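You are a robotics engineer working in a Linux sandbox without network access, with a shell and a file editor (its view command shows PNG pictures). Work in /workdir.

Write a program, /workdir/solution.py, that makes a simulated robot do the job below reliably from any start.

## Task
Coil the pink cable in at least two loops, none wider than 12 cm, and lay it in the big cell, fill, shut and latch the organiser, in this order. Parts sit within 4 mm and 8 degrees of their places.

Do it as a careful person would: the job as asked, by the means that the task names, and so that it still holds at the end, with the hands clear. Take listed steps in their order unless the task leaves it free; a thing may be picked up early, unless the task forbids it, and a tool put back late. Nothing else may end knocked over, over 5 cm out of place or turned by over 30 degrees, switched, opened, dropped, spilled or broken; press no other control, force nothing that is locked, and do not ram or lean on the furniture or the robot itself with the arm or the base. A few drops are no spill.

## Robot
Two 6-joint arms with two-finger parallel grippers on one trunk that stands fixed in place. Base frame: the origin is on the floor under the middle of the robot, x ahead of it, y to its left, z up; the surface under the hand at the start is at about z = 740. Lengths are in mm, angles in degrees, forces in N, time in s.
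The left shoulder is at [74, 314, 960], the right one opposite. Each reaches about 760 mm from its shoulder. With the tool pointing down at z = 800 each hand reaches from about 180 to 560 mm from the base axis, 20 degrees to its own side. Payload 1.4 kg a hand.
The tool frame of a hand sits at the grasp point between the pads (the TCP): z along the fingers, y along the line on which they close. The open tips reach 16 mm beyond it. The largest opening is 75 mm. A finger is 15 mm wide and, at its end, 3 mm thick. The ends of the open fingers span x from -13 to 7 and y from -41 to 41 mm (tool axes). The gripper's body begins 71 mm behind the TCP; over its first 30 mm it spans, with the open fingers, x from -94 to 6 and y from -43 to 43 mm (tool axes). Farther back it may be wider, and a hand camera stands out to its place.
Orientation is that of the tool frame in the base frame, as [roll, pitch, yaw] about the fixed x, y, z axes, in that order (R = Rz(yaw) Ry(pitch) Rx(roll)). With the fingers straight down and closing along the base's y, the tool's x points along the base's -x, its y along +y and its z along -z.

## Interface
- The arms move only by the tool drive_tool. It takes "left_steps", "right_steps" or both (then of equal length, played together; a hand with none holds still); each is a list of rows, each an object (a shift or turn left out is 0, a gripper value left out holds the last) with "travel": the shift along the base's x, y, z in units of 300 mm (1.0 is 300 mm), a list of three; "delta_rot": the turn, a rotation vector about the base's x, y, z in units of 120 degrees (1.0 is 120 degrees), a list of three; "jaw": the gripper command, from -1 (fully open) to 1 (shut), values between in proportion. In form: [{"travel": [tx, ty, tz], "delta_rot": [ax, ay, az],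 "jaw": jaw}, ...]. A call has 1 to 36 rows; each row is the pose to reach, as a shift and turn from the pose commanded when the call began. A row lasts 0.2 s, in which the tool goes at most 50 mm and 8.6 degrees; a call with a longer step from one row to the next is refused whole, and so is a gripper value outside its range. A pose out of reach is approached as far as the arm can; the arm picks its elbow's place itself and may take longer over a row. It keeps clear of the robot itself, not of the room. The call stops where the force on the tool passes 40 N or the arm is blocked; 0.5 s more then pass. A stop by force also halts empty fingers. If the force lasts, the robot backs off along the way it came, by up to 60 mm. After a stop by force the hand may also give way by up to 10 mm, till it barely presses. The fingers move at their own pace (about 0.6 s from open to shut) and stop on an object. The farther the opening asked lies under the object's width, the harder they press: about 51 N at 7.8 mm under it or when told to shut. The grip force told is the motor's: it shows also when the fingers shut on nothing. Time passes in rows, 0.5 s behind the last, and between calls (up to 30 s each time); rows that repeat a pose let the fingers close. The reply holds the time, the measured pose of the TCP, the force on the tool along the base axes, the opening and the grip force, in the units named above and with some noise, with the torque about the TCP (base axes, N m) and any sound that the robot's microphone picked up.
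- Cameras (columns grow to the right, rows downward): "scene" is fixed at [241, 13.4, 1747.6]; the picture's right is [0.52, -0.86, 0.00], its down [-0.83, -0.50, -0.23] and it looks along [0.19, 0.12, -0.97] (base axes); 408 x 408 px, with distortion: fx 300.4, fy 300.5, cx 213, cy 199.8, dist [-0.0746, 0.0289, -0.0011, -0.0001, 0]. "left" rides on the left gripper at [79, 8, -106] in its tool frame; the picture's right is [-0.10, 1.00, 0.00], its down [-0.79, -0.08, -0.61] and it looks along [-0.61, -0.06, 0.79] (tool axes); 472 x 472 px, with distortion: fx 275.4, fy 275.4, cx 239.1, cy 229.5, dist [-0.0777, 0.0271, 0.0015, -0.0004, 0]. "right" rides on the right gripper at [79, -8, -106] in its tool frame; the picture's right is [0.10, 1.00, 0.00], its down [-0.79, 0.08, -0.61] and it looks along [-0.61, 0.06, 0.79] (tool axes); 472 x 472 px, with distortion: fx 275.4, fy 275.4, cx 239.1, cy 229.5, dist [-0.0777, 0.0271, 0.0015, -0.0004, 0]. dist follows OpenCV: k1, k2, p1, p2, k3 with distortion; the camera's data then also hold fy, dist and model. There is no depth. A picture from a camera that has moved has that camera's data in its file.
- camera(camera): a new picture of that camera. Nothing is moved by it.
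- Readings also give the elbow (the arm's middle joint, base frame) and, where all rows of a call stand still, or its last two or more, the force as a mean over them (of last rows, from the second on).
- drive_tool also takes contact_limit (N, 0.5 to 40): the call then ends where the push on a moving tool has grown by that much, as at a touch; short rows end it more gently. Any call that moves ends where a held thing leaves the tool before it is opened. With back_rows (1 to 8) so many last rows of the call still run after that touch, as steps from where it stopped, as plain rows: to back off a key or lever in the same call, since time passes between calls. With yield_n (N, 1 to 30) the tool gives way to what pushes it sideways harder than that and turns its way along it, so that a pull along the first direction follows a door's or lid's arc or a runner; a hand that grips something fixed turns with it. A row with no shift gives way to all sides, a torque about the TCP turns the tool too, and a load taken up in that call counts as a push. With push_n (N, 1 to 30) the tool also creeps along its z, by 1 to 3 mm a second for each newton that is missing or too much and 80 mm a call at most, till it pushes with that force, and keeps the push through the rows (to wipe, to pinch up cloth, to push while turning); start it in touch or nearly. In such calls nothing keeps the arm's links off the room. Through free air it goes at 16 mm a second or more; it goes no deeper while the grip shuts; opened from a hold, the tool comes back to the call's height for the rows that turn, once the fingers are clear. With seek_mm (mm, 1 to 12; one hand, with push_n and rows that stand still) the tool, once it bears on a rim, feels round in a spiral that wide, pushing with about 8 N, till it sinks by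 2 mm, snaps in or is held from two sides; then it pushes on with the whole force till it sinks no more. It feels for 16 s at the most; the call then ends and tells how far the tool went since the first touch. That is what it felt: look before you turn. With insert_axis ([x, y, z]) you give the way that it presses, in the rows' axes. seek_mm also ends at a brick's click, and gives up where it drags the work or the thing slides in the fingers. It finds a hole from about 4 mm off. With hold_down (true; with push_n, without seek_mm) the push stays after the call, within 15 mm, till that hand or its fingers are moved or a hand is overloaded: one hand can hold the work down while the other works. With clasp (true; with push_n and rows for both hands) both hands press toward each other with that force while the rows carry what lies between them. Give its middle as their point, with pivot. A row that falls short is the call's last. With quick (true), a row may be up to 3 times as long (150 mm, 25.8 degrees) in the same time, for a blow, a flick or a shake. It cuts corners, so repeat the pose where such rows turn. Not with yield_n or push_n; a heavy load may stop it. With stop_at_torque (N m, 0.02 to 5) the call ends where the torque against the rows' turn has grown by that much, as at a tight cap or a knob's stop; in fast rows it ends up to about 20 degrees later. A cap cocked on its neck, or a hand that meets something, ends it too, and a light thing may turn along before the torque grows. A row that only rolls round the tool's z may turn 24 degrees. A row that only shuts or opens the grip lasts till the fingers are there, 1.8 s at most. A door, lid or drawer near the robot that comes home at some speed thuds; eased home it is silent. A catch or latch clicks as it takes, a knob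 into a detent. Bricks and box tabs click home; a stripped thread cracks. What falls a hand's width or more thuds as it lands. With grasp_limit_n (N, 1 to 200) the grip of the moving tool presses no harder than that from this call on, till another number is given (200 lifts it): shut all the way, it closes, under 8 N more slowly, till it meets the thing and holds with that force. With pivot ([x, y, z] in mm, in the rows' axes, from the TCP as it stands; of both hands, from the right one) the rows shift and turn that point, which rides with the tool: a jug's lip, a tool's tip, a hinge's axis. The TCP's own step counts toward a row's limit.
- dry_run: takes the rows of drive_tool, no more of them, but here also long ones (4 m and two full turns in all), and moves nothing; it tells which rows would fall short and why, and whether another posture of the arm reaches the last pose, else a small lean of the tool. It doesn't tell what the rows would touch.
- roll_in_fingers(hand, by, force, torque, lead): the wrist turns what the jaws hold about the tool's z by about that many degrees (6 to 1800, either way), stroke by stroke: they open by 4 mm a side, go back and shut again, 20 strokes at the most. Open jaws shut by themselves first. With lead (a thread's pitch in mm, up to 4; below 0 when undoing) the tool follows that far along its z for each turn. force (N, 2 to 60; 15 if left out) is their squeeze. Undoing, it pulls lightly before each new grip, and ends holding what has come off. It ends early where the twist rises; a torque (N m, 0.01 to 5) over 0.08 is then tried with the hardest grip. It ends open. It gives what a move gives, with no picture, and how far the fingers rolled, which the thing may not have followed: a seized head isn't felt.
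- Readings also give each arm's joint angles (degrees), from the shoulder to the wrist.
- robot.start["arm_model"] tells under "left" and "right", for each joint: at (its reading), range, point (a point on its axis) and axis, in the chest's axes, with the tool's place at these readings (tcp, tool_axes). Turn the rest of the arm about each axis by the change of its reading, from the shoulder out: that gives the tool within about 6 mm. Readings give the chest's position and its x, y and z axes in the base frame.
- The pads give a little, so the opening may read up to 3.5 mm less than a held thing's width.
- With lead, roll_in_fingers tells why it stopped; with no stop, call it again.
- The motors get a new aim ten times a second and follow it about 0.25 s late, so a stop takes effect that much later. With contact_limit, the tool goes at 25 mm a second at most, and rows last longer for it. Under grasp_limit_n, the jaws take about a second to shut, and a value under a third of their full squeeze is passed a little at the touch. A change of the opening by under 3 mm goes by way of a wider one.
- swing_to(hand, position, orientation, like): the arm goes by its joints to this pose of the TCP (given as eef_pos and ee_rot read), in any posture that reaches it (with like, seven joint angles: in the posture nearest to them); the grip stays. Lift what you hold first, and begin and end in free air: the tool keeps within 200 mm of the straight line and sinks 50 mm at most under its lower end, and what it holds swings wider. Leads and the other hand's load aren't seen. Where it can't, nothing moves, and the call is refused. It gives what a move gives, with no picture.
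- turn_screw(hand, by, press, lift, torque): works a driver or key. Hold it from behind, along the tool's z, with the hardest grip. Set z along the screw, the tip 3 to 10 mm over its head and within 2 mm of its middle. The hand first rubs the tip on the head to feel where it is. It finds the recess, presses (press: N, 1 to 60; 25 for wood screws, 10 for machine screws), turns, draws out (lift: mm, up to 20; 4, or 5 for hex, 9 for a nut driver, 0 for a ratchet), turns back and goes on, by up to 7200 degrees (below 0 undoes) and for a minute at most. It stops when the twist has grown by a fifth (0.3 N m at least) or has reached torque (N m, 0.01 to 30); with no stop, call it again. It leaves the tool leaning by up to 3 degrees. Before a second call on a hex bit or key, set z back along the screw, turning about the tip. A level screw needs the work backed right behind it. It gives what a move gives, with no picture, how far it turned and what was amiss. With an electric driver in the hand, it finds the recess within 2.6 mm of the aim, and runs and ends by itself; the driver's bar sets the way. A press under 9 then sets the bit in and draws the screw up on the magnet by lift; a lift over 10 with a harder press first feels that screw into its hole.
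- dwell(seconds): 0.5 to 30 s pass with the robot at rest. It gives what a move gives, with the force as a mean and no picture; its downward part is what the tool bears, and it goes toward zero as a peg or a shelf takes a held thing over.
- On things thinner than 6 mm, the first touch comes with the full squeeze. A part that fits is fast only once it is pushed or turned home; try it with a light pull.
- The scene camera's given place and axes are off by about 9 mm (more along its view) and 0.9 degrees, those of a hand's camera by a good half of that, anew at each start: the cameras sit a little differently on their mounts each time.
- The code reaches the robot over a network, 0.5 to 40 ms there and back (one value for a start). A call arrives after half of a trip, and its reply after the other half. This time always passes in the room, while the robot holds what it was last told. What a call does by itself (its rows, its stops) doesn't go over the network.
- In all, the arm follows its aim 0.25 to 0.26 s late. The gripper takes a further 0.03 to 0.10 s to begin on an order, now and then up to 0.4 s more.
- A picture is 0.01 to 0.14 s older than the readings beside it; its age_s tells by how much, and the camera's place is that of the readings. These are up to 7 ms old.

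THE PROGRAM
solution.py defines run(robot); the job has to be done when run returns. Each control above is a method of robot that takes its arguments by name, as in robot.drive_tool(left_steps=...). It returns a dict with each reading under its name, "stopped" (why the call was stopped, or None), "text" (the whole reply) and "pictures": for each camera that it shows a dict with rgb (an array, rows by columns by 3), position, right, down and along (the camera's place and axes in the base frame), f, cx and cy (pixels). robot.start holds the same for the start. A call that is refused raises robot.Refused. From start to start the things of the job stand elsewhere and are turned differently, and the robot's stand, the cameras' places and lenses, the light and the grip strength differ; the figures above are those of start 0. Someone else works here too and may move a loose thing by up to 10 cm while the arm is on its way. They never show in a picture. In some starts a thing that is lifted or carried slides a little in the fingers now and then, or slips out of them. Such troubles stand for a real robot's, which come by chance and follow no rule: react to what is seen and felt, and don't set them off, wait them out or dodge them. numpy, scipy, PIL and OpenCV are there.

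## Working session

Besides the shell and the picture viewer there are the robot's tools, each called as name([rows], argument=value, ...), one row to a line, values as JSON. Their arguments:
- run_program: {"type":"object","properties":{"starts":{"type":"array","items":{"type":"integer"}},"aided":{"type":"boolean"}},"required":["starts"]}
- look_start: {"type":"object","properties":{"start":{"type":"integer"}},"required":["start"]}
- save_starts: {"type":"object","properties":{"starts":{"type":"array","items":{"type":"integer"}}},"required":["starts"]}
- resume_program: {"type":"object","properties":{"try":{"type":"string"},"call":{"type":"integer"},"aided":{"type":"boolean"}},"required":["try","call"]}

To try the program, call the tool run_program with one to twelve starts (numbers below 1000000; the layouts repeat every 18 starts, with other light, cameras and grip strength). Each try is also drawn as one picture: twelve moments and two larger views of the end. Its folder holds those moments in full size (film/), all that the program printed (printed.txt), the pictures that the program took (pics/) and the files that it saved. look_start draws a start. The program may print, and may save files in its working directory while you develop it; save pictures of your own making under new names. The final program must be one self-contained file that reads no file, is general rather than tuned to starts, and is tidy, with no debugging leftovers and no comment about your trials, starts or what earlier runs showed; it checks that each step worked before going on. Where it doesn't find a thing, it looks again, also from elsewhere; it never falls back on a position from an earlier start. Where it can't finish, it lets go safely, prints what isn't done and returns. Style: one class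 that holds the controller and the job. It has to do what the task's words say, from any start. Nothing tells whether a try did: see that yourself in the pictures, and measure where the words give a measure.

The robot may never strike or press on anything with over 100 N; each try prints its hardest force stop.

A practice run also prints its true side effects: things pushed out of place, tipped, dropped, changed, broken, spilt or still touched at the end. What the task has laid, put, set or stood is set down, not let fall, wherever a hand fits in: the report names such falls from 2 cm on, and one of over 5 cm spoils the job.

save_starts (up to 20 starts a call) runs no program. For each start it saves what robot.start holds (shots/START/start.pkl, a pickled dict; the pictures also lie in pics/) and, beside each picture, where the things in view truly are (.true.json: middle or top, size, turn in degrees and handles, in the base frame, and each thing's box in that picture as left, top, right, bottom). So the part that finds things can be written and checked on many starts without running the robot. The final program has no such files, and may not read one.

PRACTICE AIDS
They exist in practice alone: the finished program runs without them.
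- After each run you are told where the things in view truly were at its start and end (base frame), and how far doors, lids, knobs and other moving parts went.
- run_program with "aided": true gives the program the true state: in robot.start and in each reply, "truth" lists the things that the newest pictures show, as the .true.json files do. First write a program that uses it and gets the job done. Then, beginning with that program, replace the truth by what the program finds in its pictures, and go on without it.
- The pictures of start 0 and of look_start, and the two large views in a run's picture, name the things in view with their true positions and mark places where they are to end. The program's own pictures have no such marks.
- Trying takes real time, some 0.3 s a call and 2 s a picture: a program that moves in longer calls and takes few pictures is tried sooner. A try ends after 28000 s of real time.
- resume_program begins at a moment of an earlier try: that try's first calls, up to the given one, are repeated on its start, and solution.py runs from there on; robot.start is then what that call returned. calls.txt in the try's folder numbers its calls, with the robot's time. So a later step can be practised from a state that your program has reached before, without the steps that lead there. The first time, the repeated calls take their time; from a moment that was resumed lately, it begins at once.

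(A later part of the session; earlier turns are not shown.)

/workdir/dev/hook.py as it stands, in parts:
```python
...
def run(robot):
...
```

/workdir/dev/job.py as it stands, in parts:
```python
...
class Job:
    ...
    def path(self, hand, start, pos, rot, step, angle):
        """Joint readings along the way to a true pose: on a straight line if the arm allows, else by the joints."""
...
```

View /workdir/v/a.png

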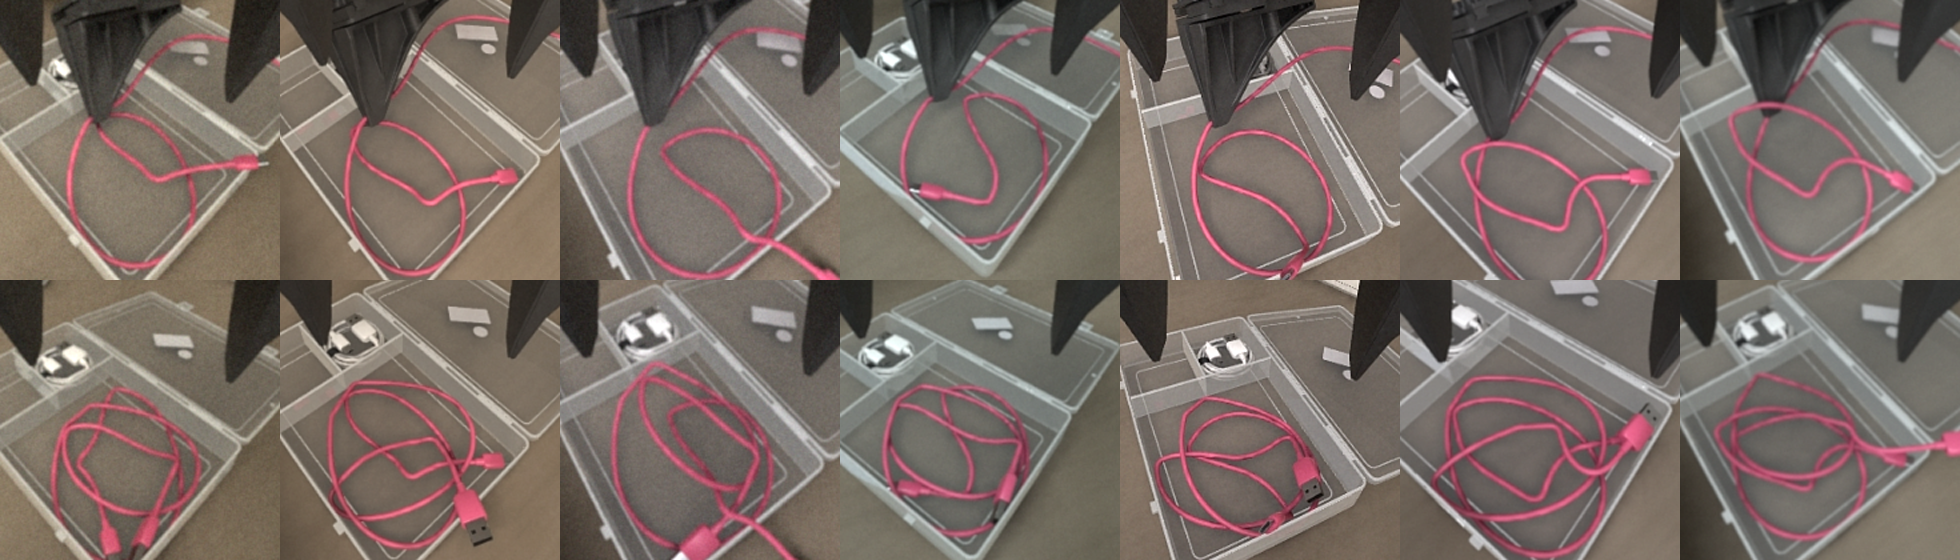

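```bash
cd /workdir; cat dev/tiles.sh; cat dev/pics.py; nproc; ls runs | tail -12
```

```text
cd /workdir; python - "$@" <<'P'
import cv2,numpy as np,glob,sys
I=[cv2.imread(f) for f in sorted(glob.glob(f'runs/{sys.argv[1]}_start*/{sys.argv[2] if len(sys.argv)>2 else "tiles"}.png'))]
print(sorted(glob.glob(f'runs/{sys.argv[1]}_start*/tiles.png')))
cv2.imwrite('v/a.png',np.vstack([np.vstack([i,np.full((4,i.shape[1],3),255,np.uint8)]) for i in I]))
P
import glob,json,cv2,numpy as np,sys
def at(run,t,cam='left'):
    T=[float(l.split()[1]) for l in open(f'/workdir/runs/{run}/calls.txt') if l.split()[-1]=='camera']
    fs=[f for f in sorted(glob.glob(f'/workdir/runs/{run}/pics/*.png')) if not f.split('/')[-1].startswith('000')]
    return min([(abs(a-t),a,f) for a,f in zip(T,fs) if cam in f.split('/')[-1]])[1:]
def sheet(items,crop=(130,400,100,370),cols=5,zoom=1):
    ims=[]
    for run,t,cam in items:
        a,f=at(run,t,cam); im=cv2.imread(f)[crop[0]:crop[1],crop[2]:crop[3]]; im=np.uint8(np.clip(im*(110/im.mean()),0,255)); im=cv2.resize(im,None,fx=zoom,fy=zoom,interpolation=cv2.INTER_CUBIC)
        cv2.putText(im,f'{run[9:]} {a:.0f}',(3,14),0,.5,(0,255,255),1); ims.append(im)
    ims+=[ims[0]*0]*(-len(ims)%cols)
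    cv2.imwrite('/workdir/v/a.png',np.vstack([np.hstack(ims[k:k+cols]) for k in range(0,len(ims),cols)]))
2
063_start10
064_start10
065_start10
066_start0
066_start17
066_start24
066_start28
066_start31
066_start38
066_start4
066_start44
066_start47
```

```bash
cd /workdir && python - <<'P'
import cv2,numpy as np
I=[cv2.imread(f'runs/066_start{n}/tiles.png') for n in (0,4,17,38,44)]
print([i.shape for i in I])
cv2.imwrite('v/a.png',np.vstack([np.vstack([i,np.full((4,i.shape[1],3),255,np.uint8)]) for i in I]))
P
cat dev/opt6.py; sed -n 1,200p dev/opt5.py | head -120
```

```text
[(320, 1920, 3), (320, 1920, 3), (320, 1920, 3), (320, 1920, 3), (320, 1920, 3)]
import sys,time,pickle,os; sys.path.insert(0,'/workdir/dev')
from sim_sw import *
import opt_lobe as O
from scipy.spatial.distance import pdist
NW=6; LL={'B':(450,508),'A':(420,452)}
DES={'6':((0,120),75,(200,135,60)),'7':((0,120),75,(215,135,85)),'8':((0,120),75,(180,135,40)),'9':((0,105),60,(200,135,60)),'0':((40,125),80,(160,150)),'1':((0,120),75,(165,145)),'2':((0,100),55,(165,145)),'3':((115,),70,(150,)),'4':((0,70,150),110,(150,130,130)),'5':((0,140),90,(165,145)),'a':((0,100),0,(130,150)),'b':((80,160),120,(160,140)),'c':((40,125),80,(160,150)),'d':((60,140),0,(160,140)),'e':((110,),0,(165,)),'f':((60,140,220),100,(160,140,130))}
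def idx(s,d): return s.n+1 if d==0 else int(np.clip(round(s.n+.5-d/(s.l*1000)),1,s.n))
def prep(des,seed,log=False):
    ks,sg,th=DES[des[1]]; des=des[0]; s,g=O.world(seed*2+(des=='A'),LL[des][0]); k=np.r_[g.uniform(-.1,.3),g.uniform(-.3,0),-g.uniform(.3,.6),-g.uniform(.5,.85),-g.uniform(.3,.6),-g.uniform(0,.2)]*g.uniform(.6,1.1); s.m.qpos_spring[s.qz[-6:]]=k; ea=np.r_[g.normal(0,3,2),g.normal(0,1.5)]; hy=180+g.normal(0,5); A=np.r_[25*H(137) if des=='B' else 35*H(105),45]+ea
    s.to(.6,(0,A,hy+(47 if des=='B' else 15),40*H(137 if des=='B' else 105)),(1,[110,-280,60],320,[0,0])); s.to(.3,(1,[130,-270,6],290)); s.m.qpos_spring[s.qz[-6:]]=k; s.release(1); s.run(.2); y=330
    for j,(d,t) in enumerate(zip(ks,th)):
        i=idx(s,d+(g.normal(0,5) if d else 0)); y=s.take(1,i,y); ln=(i-.5)*s.l*1000+7; u=272+g.normal(0,8); p=np.r_[A[:2]+(ln-(g.uniform(14,20) if d else th[2]+g.uniform(-8,8)))*H(u),12]
        s.to(.5,(1,p+[*(-25*H(u)),0],u+t/2) if d else (1,np.r_[A[:2]+(ln-20)*H(u),12],u+90)); s.to(.6,(1,p,u+t+g.normal(0,6)))
        if log: s.snap('k')
        if j<len(ks)-1: s.to(.3,(1,np.r_[p[:2]-20*H(u)+10*H(u+90),4],u+t-40)); y=330
        else: q=A[:2]+(.55*ln+12+g.uniform(-10,20))*H(280+g.normal(0,6)); s.to(.5,(1,[*(q+[10,-30]),50],455)); s.to(.3,(1,[*q,4],470+g.normal(0,10))); y=450
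        s.release(1); s.run(.25)
        if log: s.snap('r')
    i=idx(s,sg+(g.normal(0,5) if sg else 0)); y0=s.take(1,i,y,180)
    if log: s.snap('%d'%(y0-180))
    s.up(1,50,.15); s.y0=y0; s.ea=ea; s.hy=hy; return s,g
BANK={}
def get(des,seed,log):
    if log: return prep(des,seed,True)
    k=(des,seed%48)
    if k not in BANK:
        s,g=prep(*k); BANK[k]=(s,s.d.qpos.copy(),s.m.qpos_spring.copy(),s.d.eq_active.copy(),[a.copy() for a in s.st])
    s,q,sp,eq,st=BANK[k]
    if not eq[0]: return get(des,seed+7,log)
    s.d.qpos[:]=q; s.d.qvel[:]=0; s.d.qacc_warmstart[:]=0; s.m.qpos_spring[:]=sp; s.d.eq_active[:]=eq; s.put(0,st[0].copy()); s.put(1,st[1].copy()); mujoco.mj_forward(s.m,s.d)
    return s,np.random.default_rng(seed)
def unpack(x): return x[:4],x[4:].reshape(NW,4)
def run(x,seed,des,Y,log=False):
    s,g=get(des,seed,log); A,Wp=unpack(x); ea,hy=s.ea,s.hy; eh=np.r_[g.normal(0,4,2),g.normal(0,1.5)]; dy=g.uniform(-10,10)
    ld=H(262+g.uniform(-20,60)); lean=lambda z:g.uniform(12,30)*ld
    for j,w in enumerate(Wp):
        tg=[(1,w[:3]+eh,180+Y+dy-max(w[3],0),lean(w[2]))]
        if j==NW-1: tg.append((0,np.r_[0,A[2],A[3]]+ea,hy))
        s.to(.7 if j==0 else .45,*tg)
        if j==0: s.to(.35,(0,np.r_[0,A[0],A[1]]+ea,hy,40*H(hy-90)))
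        if log and j>0: s.snap(j)
    s.run(.05); s.release(1); s.run(.45); P=s.pts()
    if not np.isfinite(P).all(): return 100,[]
    if np.linalg.norm((P[0]+P[1])/2-s.st[0][:3])>8 and not log: return 12,[]
    Q=P[3:,:2]@Rz(s.box[2])[:2,:2]; out=np.maximum(np.abs(Q)-[59,63],0).max(1); z=P[3:,2]; edge=(np.abs(Q)-[52,56]).max(1)>0
    e=np.diff(P[:-1],axis=0); a=np.unwrap(np.arctan2(e[:,1],e[:,0])); turn=(a[-1]-a[0])/2/np.pi; r=np.linalg.norm(P[:-1,:2],axis=1); wd=pdist(P[:-1,:2]).max()
    b=np.unwrap(np.arctan2(P[:,1],P[:,0])); wind=(b[-1]-b[0])/2/np.pi
    c=min(7,np.sqrt(out.max())+.1*out.mean()+3*(out.max()>2))+.12*np.clip((z*edge).max()-19,0,12)+.08*np.clip(z[3:].max()-22,0,30)+min(5,5*max(0,1.3-turn)+5*max(0,1.3-wind))
    c+=.15*np.clip(r.max()-52,0,25)+.05*np.clip(wd-100,0,30)
    if log: s.snap('o%d r%d w%d t%.1f'%(out.max(),r.max(),wd,turn))
    return c,[(t,P,Hh,s.box[2]) for t,P,Hh in s.log]
def limits(x):
    A,Wp=unpack(x); p=max(0,A[0]-56)+max(0,30-A[2])
    for r,z in (A[:2],A[2:]): p+=max(0,30-(z+(65-r)*1.11-9))+max(0,9-z)
    for j,w in enumerate(Wp):
        p+=max(0,w[2]-270)*.2+max(0,-w[3])*.3+max(0,np.hypot(w[0],w[1])-140)*.2+max(0,np.interp(w[2],(50,110),(-28,-70))-w[0])*.3+max(0,w[0]-90)*.3
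        if w[2]<220: p+=max(0,w[1]-(A[2 if j==NW-1 else 0]-58))*.3
        p+=max(0,(9 if np.hypot(w[0],w[1])<42 else 42)-w[2])*.5
    p+=max(0,Wp[-1,2]-16)*.5+max(0,np.hypot(*Wp[-1,:2])-40)*.5
    return p*.3
O.run,O.limits=run,limits
def start(des):
    return pickle.load(open('/workdir/v/rc.pkl' if des[0]=='B' else '/workdir/v/sA.pkl','rb'))
    return np.r_[48,32,42,14, 0,-38,270*k,230, 75*k,-45,220*k,110, 17,-25,175*k,60, -40*k,-30,105*k,35, -25,-35,52,10, -15,-28,10,5.]
SG=np.r_[3,3,4,3,np.tile([18,18,18,25],5),10,8,2,15.]
if __name__=='__main__':
    gens=int(sys.argv[1]); N=int(os.environ.get('N',16)); rows=[]
    with Pool(2) as pool:
        for des in sys.argv[2].split(','):
            name='s'+des; f=f'/workdir/v/{name}.pkl'; x=pickle.load(open(f,'rb')) if os.path.exists(f) else start(des)
            if gens: x=O.cma(x,SG*float(os.environ.get('S',1)),des,LL[des[0]][1],gens,pool,ns=4,name=name)
            R=pool.starmap(run,[(x,k,des,LL[des[0]][1],True) for k in range(N)]); print(des,'mean %.2f'%np.mean([r[0] for r in R]),' '.join(r[1][-1][0].replace(' ','') for r in R)); gens and print(np.round(x[:4]),np.round(x[4:]).reshape(-1,4).tolist(),flush=True)
            ims=[draw([l[:3] for l in r[1]],box=np.array([0,0,r[1][0][3]]),c=(0,0),span=260,size=110,cols=14)[:,-660:] if 0 else np.hstack([draw([l[:3] for l in r[1][:-6]][-5:],box=np.array([0,0,r[1][0][3]]),c=(0,-170),span=480,size=110,cols=5),draw([l[:3] for l in r[1][-6:]],box=np.array([0,0,r[1][0][3]]),span=240,size=110,cols=6)]) for r in R[:int(os.environ.get('R',6))]]
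            cv2.imwrite(f'/workdir/v/{name}.png',np.vstack(ims)); rows+=ims
    cv2.imwrite('/workdir/v/a.png',np.vstack(rows))
import sys,time,pickle,os; sys.path.insert(0,'/workdir/dev')
from sim_sw import *
import opt_lobe as O
from scipy.spatial.distance import pdist
NW=6; LL={'B':(475,510),'A':(410,458)}
DES={'B':((40,125),80,(160,150)),'A':((40,125),80,(160,150)),'a':((0,100),0,(130,150)),'b':((80,160),120,(160,140)),'c':((40,125),80,(160,150)),'d':((60,140),0,(160,140)),'e':((110,),0,(165,)),'f':((60,140,220),100,(160,140,130))}
def idx(s,d): return s.n+1 if d==0 else int(np.clip(round(s.n+.5-d/(s.l*1000)),1,s.n))
def prep(des,seed,log=False):
    ks,sg,th=DES[des]; s,g=O.world(seed*2+(des=='A'),LL[des][0]); ea=np.r_[g.normal(0,3,2),g.normal(0,1.5)]; hy=180+g.normal(0,5); A=np.r_[25*H(137) if des=='B' else 35*H(105),45]+ea
    s.to(.6,(0,A,hy+(47 if des=='B' else 15),28*H(137)),(1,[70,-290,60],320,[0,0])); s.to(.3,(1,[80,-280,6],310)); s.release(1); s.run(.2); y=330
    for j,(d,t) in enumerate(zip(ks,th)):
        i=idx(s,d+(g.normal(0,5) if d else 0)); y=s.take(1,i,y); ln=(i-.5)*s.l*1000+7; u=272+g.normal(0,8); p=np.r_[A[:2]+(ln-g.uniform(22,38))*H(u),12]
        s.to(.4,(1,p+[*(-25*H(u)),0],u+t/2)); s.to(.4,(1,p,u+t+g.normal(0,8)))
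        if log: s.snap('k')
        if j<len(ks)-1: s.to(.3,(1,np.r_[p[:2]-60*H(u)+20*H(u+90),4],u+t-20)); y=330
        else: q=A[:2]+(.55*ln+12+g.uniform(-10,20))*H(280+g.normal(0,6)); s.to(.5,(1,[*(q+[10,-30]),50],455)); s.to(.3,(1,[*q,4],470+g.normal(0,10))); y=450
        s.release(1); s.run(.25)
        if log: s.snap('r')
    i=idx(s,sg+(g.normal(0,5) if sg else 0)); y0=s.take(1,i,y,180)
    if log: s.snap('%d'%(y0-180))
    s.up(1,50,.15); s.y0=y0; s.ea=ea; s.hy=hy; return s,g
BANK={}
def get(des,seed,log):
    if log: return prep(des,seed,True)
    k=(des,seed%48)
    if k not in BANK:
        s,g=prep(*k); BANK[k]=(s,s.d.qpos.copy(),s.m.qpos_spring.copy(),s.d.eq_active.copy(),[a.copy() for a in s.st])
    s,q,sp,eq,st=BANK[k]; s.d.qpos[:]=q; s.d.qvel[:]=0; s.d.qacc_warmstart[:]=0; s.m.qpos_spring[:]=sp; s.d.eq_active[:]=eq; s.put(0,st[0].copy()); s.put(1,st[1].copy()); mujoco.mj_forward(s.m,s.d)
    return s,np.random.default_rng(seed)
def unpack(x): return x[:4],x[4:].reshape(NW,4)
def run(x,seed,des,Y,log=False):
    s,g=get(des,seed,log); A,Wp=unpack(x); ea,hy=s.ea,s.hy; eh=np.r_[g.normal(0,4,2),g.normal(0,1.5)]; dy=g.uniform(-10,10)
    ld=H(262+g.uniform(-20,60)); lean=lambda z:g.uniform(12,30)*ld
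    for j,w in enumerate(Wp):
        tg=[(1,w[:3]+eh,180+Y+dy-max(w[3],0),lean(w[2]))]
        if j==NW-1: tg.append((0,np.r_[0,A[2],A[3]]+ea,hy))
        s.to(.7 if j==0 else .45,*tg)
        if j==0: s.to(.35,(0,np.r_[0,A[0],A[1]]+ea,hy,40*H(hy-90)))
        if log and j>0: s.snap(j)
    s.run(.05); s.release(1); s.run(.45); P=s.pts()
    if not np.isfinite(P).all(): return 100,[]
    Q=P[3:,:2]@Rz(s.box[2])[:2,:2]; out=np.maximum(np.abs(Q)-[59,63],0).max(1); z=P[3:,2]; edge=(np.abs(Q)-[52,56]).max(1)>0
    e=np.diff(P[:-1],axis=0); a=np.unwrap(np.arctan2(e[:,1],e[:,0])); turn=(a[-1]-a[0])/2/np.pi; r=np.linalg.norm(P[:-1,:2],axis=1); wd=pdist(P[:-1,:2]).max()
    b=np.unwrap(np.arctan2(P[:,1],P[:,0])); wind=(b[-1]-b[0])/2/np.pi
    c=min(7,np.sqrt(out.max())+.1*out.mean()+3*(out.max()>2))+.12*np.clip((z*edge).max()-19,0,12)+.08*np.clip(z[3:].max()-22,0,30)+min(5,5*max(0,1.3-turn)+5*max(0,1.3-wind))
    c+=.15*np.clip(r.max()-52,0,25)+.05*np.clip(wd-100,0,30)
    if log: s.snap('o%d r%d w%d t%.1f'%(out.max(),r.max(),wd,turn))
    return c,[(t,P,Hh,s.box[2]) for t,P,Hh in s.log]
def limits(x):
    A,Wp=unpack(x); p=max(0,A[0]-56)+max(0,30-A[2])
    for r,z in (A[:2],A[2:]): p+=max(0,30-(z+(65-r)*1.11-9))+max(0,9-z)
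    for j,w in enumerate(Wp):
        p+=max(0,w[2]-270)*.2+max(0,-w[3])*.3+max(0,np.hypot(w[0],w[1])-140)*.2+max(0,np.interp(w[2],(50,110),(-28,-70))-w[0])*.3+max(0,w[0]-90)*.3
        if w[2]<220: p+=max(0,w[1]-(A[2 if j==NW-1 else 0]-58))*.3
        p+=max(0,(9 if np.hypot(w[0],w[1])<42 else 42)-w[2])*.5
    p+=max(0,Wp[-1,2]-16)*.5+max(0,np.hypot(*Wp[-1,:2])-40)*.5
    return p*.3
O.run,O.limits=run,limits
def start(des):
    return pickle.load(open('/workdir/v/rc.pkl','rb'))
    return np.r_[48,32,42,14, 0,-38,270*k,230, 75*k,-45,220*k,110, 17,-25,175*k,60, -40*k,-30,105*k,35, -25,-35,52,10, -15,-28,10,5.]
SG=np.r_[3,3,4,3,np.tile([18,18,18,25],5),10,8,2,15.]
if __name__=='__main__':
    gens=int(sys.argv[1]); N=int(os.environ.get('N',16)); rows=[]
    with Pool(2) as pool:
        for des in sys.argv[2].split(','):
            name='s'+des; f=f'/workdir/v/{name}.pkl'; x=pickle.load(open(f,'rb')) if os.path.exists(f) else start(des[0])
            if gens: x=O.cma(x,SG*float(os.environ.get('S',1)),des[0],LL[des[0]][1],gens,pool,ns=4,name=name)
            R=pool.starmap(run,[(x,k,des[0],LL[des[0]][1],True) for k in range(N)]); print(des,'mean %.2f'%np.mean([r[0] for r in R]),*[r[1][-1][0] for r in R],sep=' | '); print(np.round(x[:4]),np.round(x[4:]).reshape(-1,4).tolist(),flush=True)
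            ims=[draw([l[:3] for l in r[1]],box=np.array([0,0,r[1][0][3]]),c=(0,0),span=260,size=110,cols=14)[:,-660:] if 0 else np.hstack([draw([l[:3] for l in r[1][:-6]][-5:],box=np.array([0,0,r[1][0][3]]),c=(0,-170),span=480,size=110,cols=5),draw([l[:3] for l in r[1][-6:]],box=np.array([0,0,r[1][0][3]]),span=240,size=110,cols=6)]) for r in R[:int(os.environ.get('R',6))]]
            cv2.imwrite(f'/workdir/v/{name}.png',np.vstack(ims)); rows+=ims
    cv2.imwrite('/workdir/v/a.png',np.vstack(rows))
```

View /workdir/v/a.png

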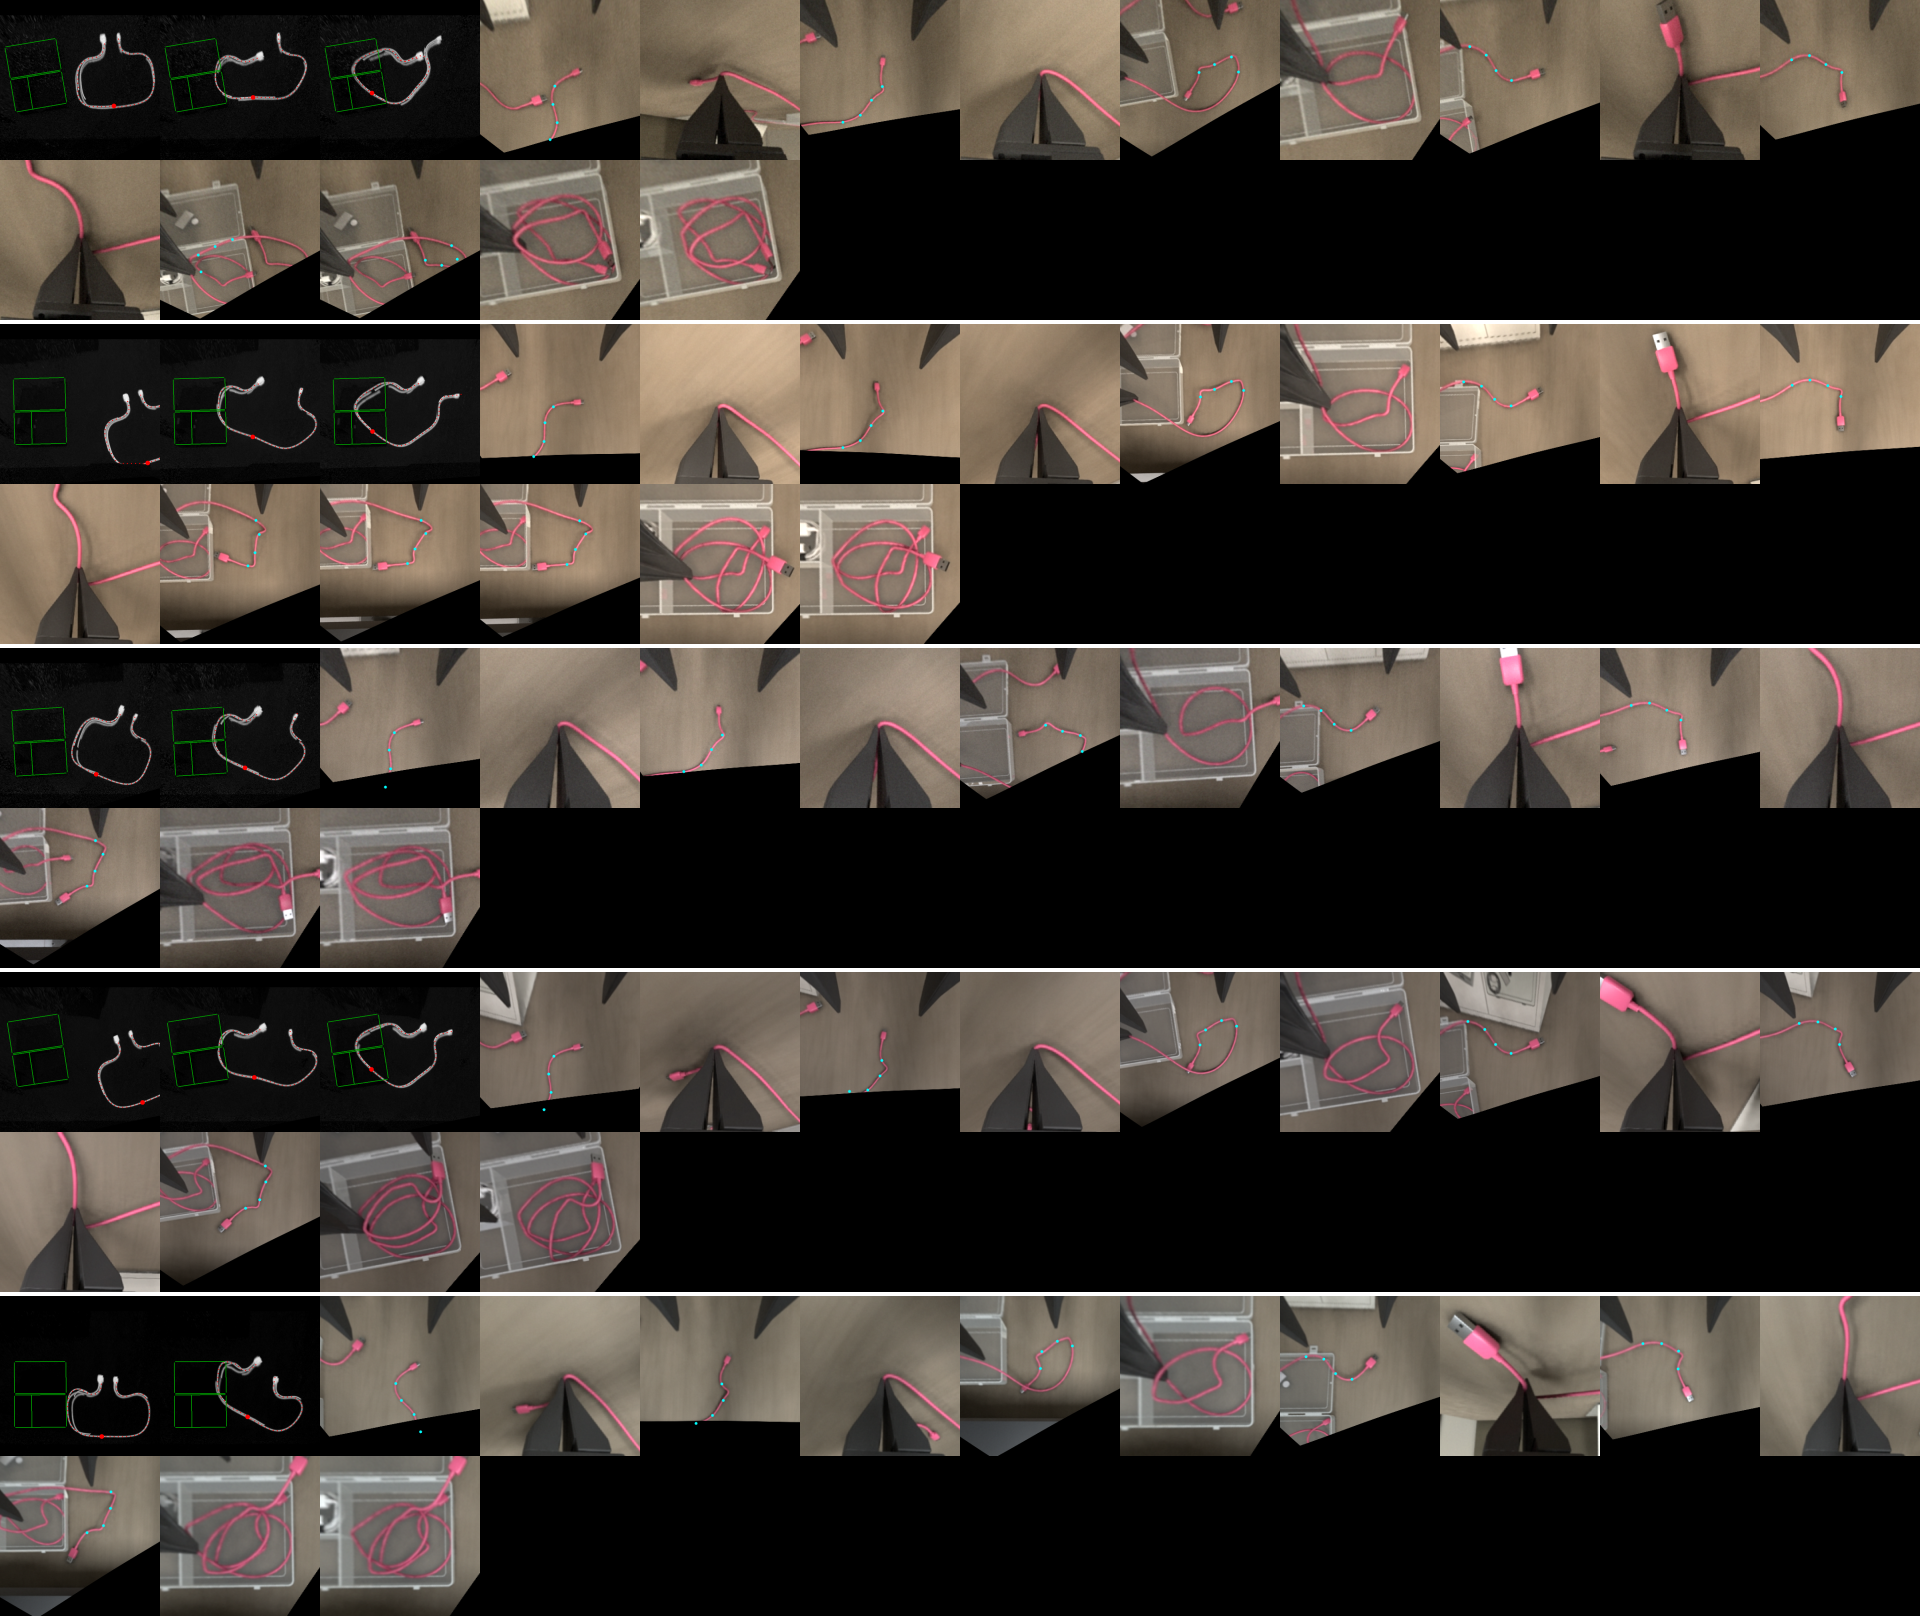

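```bash
cd /workdir && cp dev/job.py dev/job_066.py
cat dev/ed.py; cat dev/off.py | head -40; grep -n "stopped" dev/job.py; sed -n 274,281p dev/job.py; grep -v ' pinch' runs/066_start24/log.txt | tail -12 | cut -c1-200
```

```text
class Ed:
    def __init__(s,f='/workdir/dev/job.py'): s.f=f; s.t=open(f).read()
    def put(s,a,b,new=''):
        i=s.t.index(a); j=s.t.index(b,i); s.t=s.t[:i]+new+s.t[j:]
    def rep(s,a,b):
        assert a in s.t, a
        s.t=s.t.replace(a,b)
    def save(s): open(s.f,'w').write(s.t)
import pickle, sys, numpy as np, cv2, json, glob
sys.path.insert(0,'/workdir/dev')
from job import *
np.set_printoptions(precision=1, suppress=True, linewidth=200, legacy='1.25')
class R: pass
def load(run, name='cal.pkl'):
    d=pickle.load(open(f'/workdir/runs/{run}/{name}','rb')); r=R(); r.start=d['start']; s=Job(r); s.error=d['error']; s.box=d['box']
    s.note=lambda *w: print(*w)
    return s,d
def overlay(s,v,k=2):
    im=cv2.resize(np.uint8(np.clip(v['rgb'][...,::-1]*1.3,0,255)),None,fx=k,fy=k,interpolation=cv2.INTER_CUBIC)
    for a,b in LINES:
        for p in s.project(v,s.placed(np.linspace(a,b,14))): cv2.circle(im,tuple(np.int32((p+.5)*k*16-8)),20,(0,0,255),-1,cv2.LINE_AA,4)
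    return im
def sheet(ims,cols,path):
    ims=list(ims)
    while len(ims)%cols: ims.append(np.zeros_like(ims[0]))
    cv2.imwrite(path,np.vstack([np.hstack(ims[r:r+cols]) for r in range(0,len(ims),cols)]))
def startview(st,h):
    shot=st['pictures'][h]; rgb=np.asarray(shot['rgb'],np.float32)
    return dict(hand=h,rgb=rgb,dist=np.array(shot['dist'],float),focal=np.array([shot['f'],shot['fy']]),middle=np.array([shot['cx'],shot['cy']]),pos=np.array(shot['position'],float),rot=np.array([shot['right'],shot['down'],shot['along']],float).T,angles=np.array(st[h+'_joint angles'])[JOINTS],bright=np.log(cv2.GaussianBlur(0.6 * rgb[..., 2] + 0.4 * rgb[..., 1], (0, 0), 0.7) + 25))
def shot(k):
    st=pickle.load(open(f'/workdir/shots/{k}/start.pkl','rb')); r=R(); r.start=st; T={}
    for f in glob.glob(f'/workdir/shots/{k}/pics/*.true.json'):
        for t in json.load(open(f))['things']: T[t['name']]=t
    return Job(r),st,T
276:            if self.reply['stopped'] or 'out of reach' in self.reply['text'] or behind > 45:
            self.clicks += 'click' in self.reply['text']
            behind = np.linalg.norm(self.reading(hand)[0] - self.command[hand][0])
            if self.reply['stopped'] or 'out of reach' in self.reply['text'] or behind > 45:
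                self.note('short:', round(behind), [l[l.find('row'):] for l in self.reply['text'].split('\n') if 'row' in l])
                self.resume(hand)
                return False
        return True

  File "solution.py", line 1487, in run
    try: test(s, robot)
         ~~~~^^^^^^^^^^
  File "solution.py", line 1472, in test
    s.note('B', s.lobe(1, lengths[1], pitch, [s.box[:2] + p for p in ([100, -250], [0, -330], [150, -130], [150, -400])])); cell()
                ~~~~~~^^^^^^^^^^^^^^^^^^^^^^^^^^^^^^^^^^^^^^^^^^^^^^^^^^^^^^^^^^^^^^^^^^^^^^^^^^^^^^^^^^^^^^^^^^^^^^^^^^^
  File "solution.py", line 1038, in lobe
    places = self.kink(sense, length, places)
  File "solution.py", line 1016, in kink
    raise self.Failed('the end of the pink cable could not be gripped')
<run_path>.Job.Failed: the end of the pink cable could not be gripped
```

```bash
cd /workdir && grep -v ' pinch' runs/066_start24/log.txt | grep -v '^ ' | tail -8 | cut -c1-150; python - <<'P'
import sys; sys.path.insert(0,'dev')
import glob,cv2,numpy as np
fs=sorted(glob.glob('runs/066_start24/pics/*right*.png'))[-12:]
ims=[cv2.imread(f) for f in fs[:8]]; print(fs[:8])
cv2.imwrite('v/a.png',np.vstack([np.hstack(ims[:4]),np.hstack(ims[4:])]))
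P
cat runs/066_start24/pics/$(ls runs/066_start24/pics | grep json | tail -1) | head -c 900
```

```text
172.0 sweep [] (-45, 0, 0) (50, 0, 0)
175.9 sweep [] (40, 0, 0) (40, 0, 0)
184.9 no tail
190.6 no tail
194.8 no tail
194.8 Traceback (most recent call last):
<run_path>.Job.Failed: the end of the pink cable could not be gripped

['runs/066_start24/pics/138_right.png', 'runs/066_start24/pics/152_right.png', 'runs/066_start24/pics/159_right.png', 'runs/066_start24/pics/161_right.png', 'runs/066_start24/pics/163_right.png', 'runs/066_start24/pics/165_right.png', 'runs/066_start24/pics/167_right.png', 'runs/066_start24/pics/169_right.png']
{"position": [267.7, -461.7, 1000.3], "right": [0.249, 0.9681, -0.0285], "down": [0.7437, -0.1723, 0.6459], "along": [0.6204, -0.1821, -0.7629], "f": 275.4, "cx": 239.1, "cy": 229.5, "fy": 275.4, "dist": [-0.0777, 0.0271, 0.0015, -0.0004, 0], "model": "radial", "age_s": 0.022}
```

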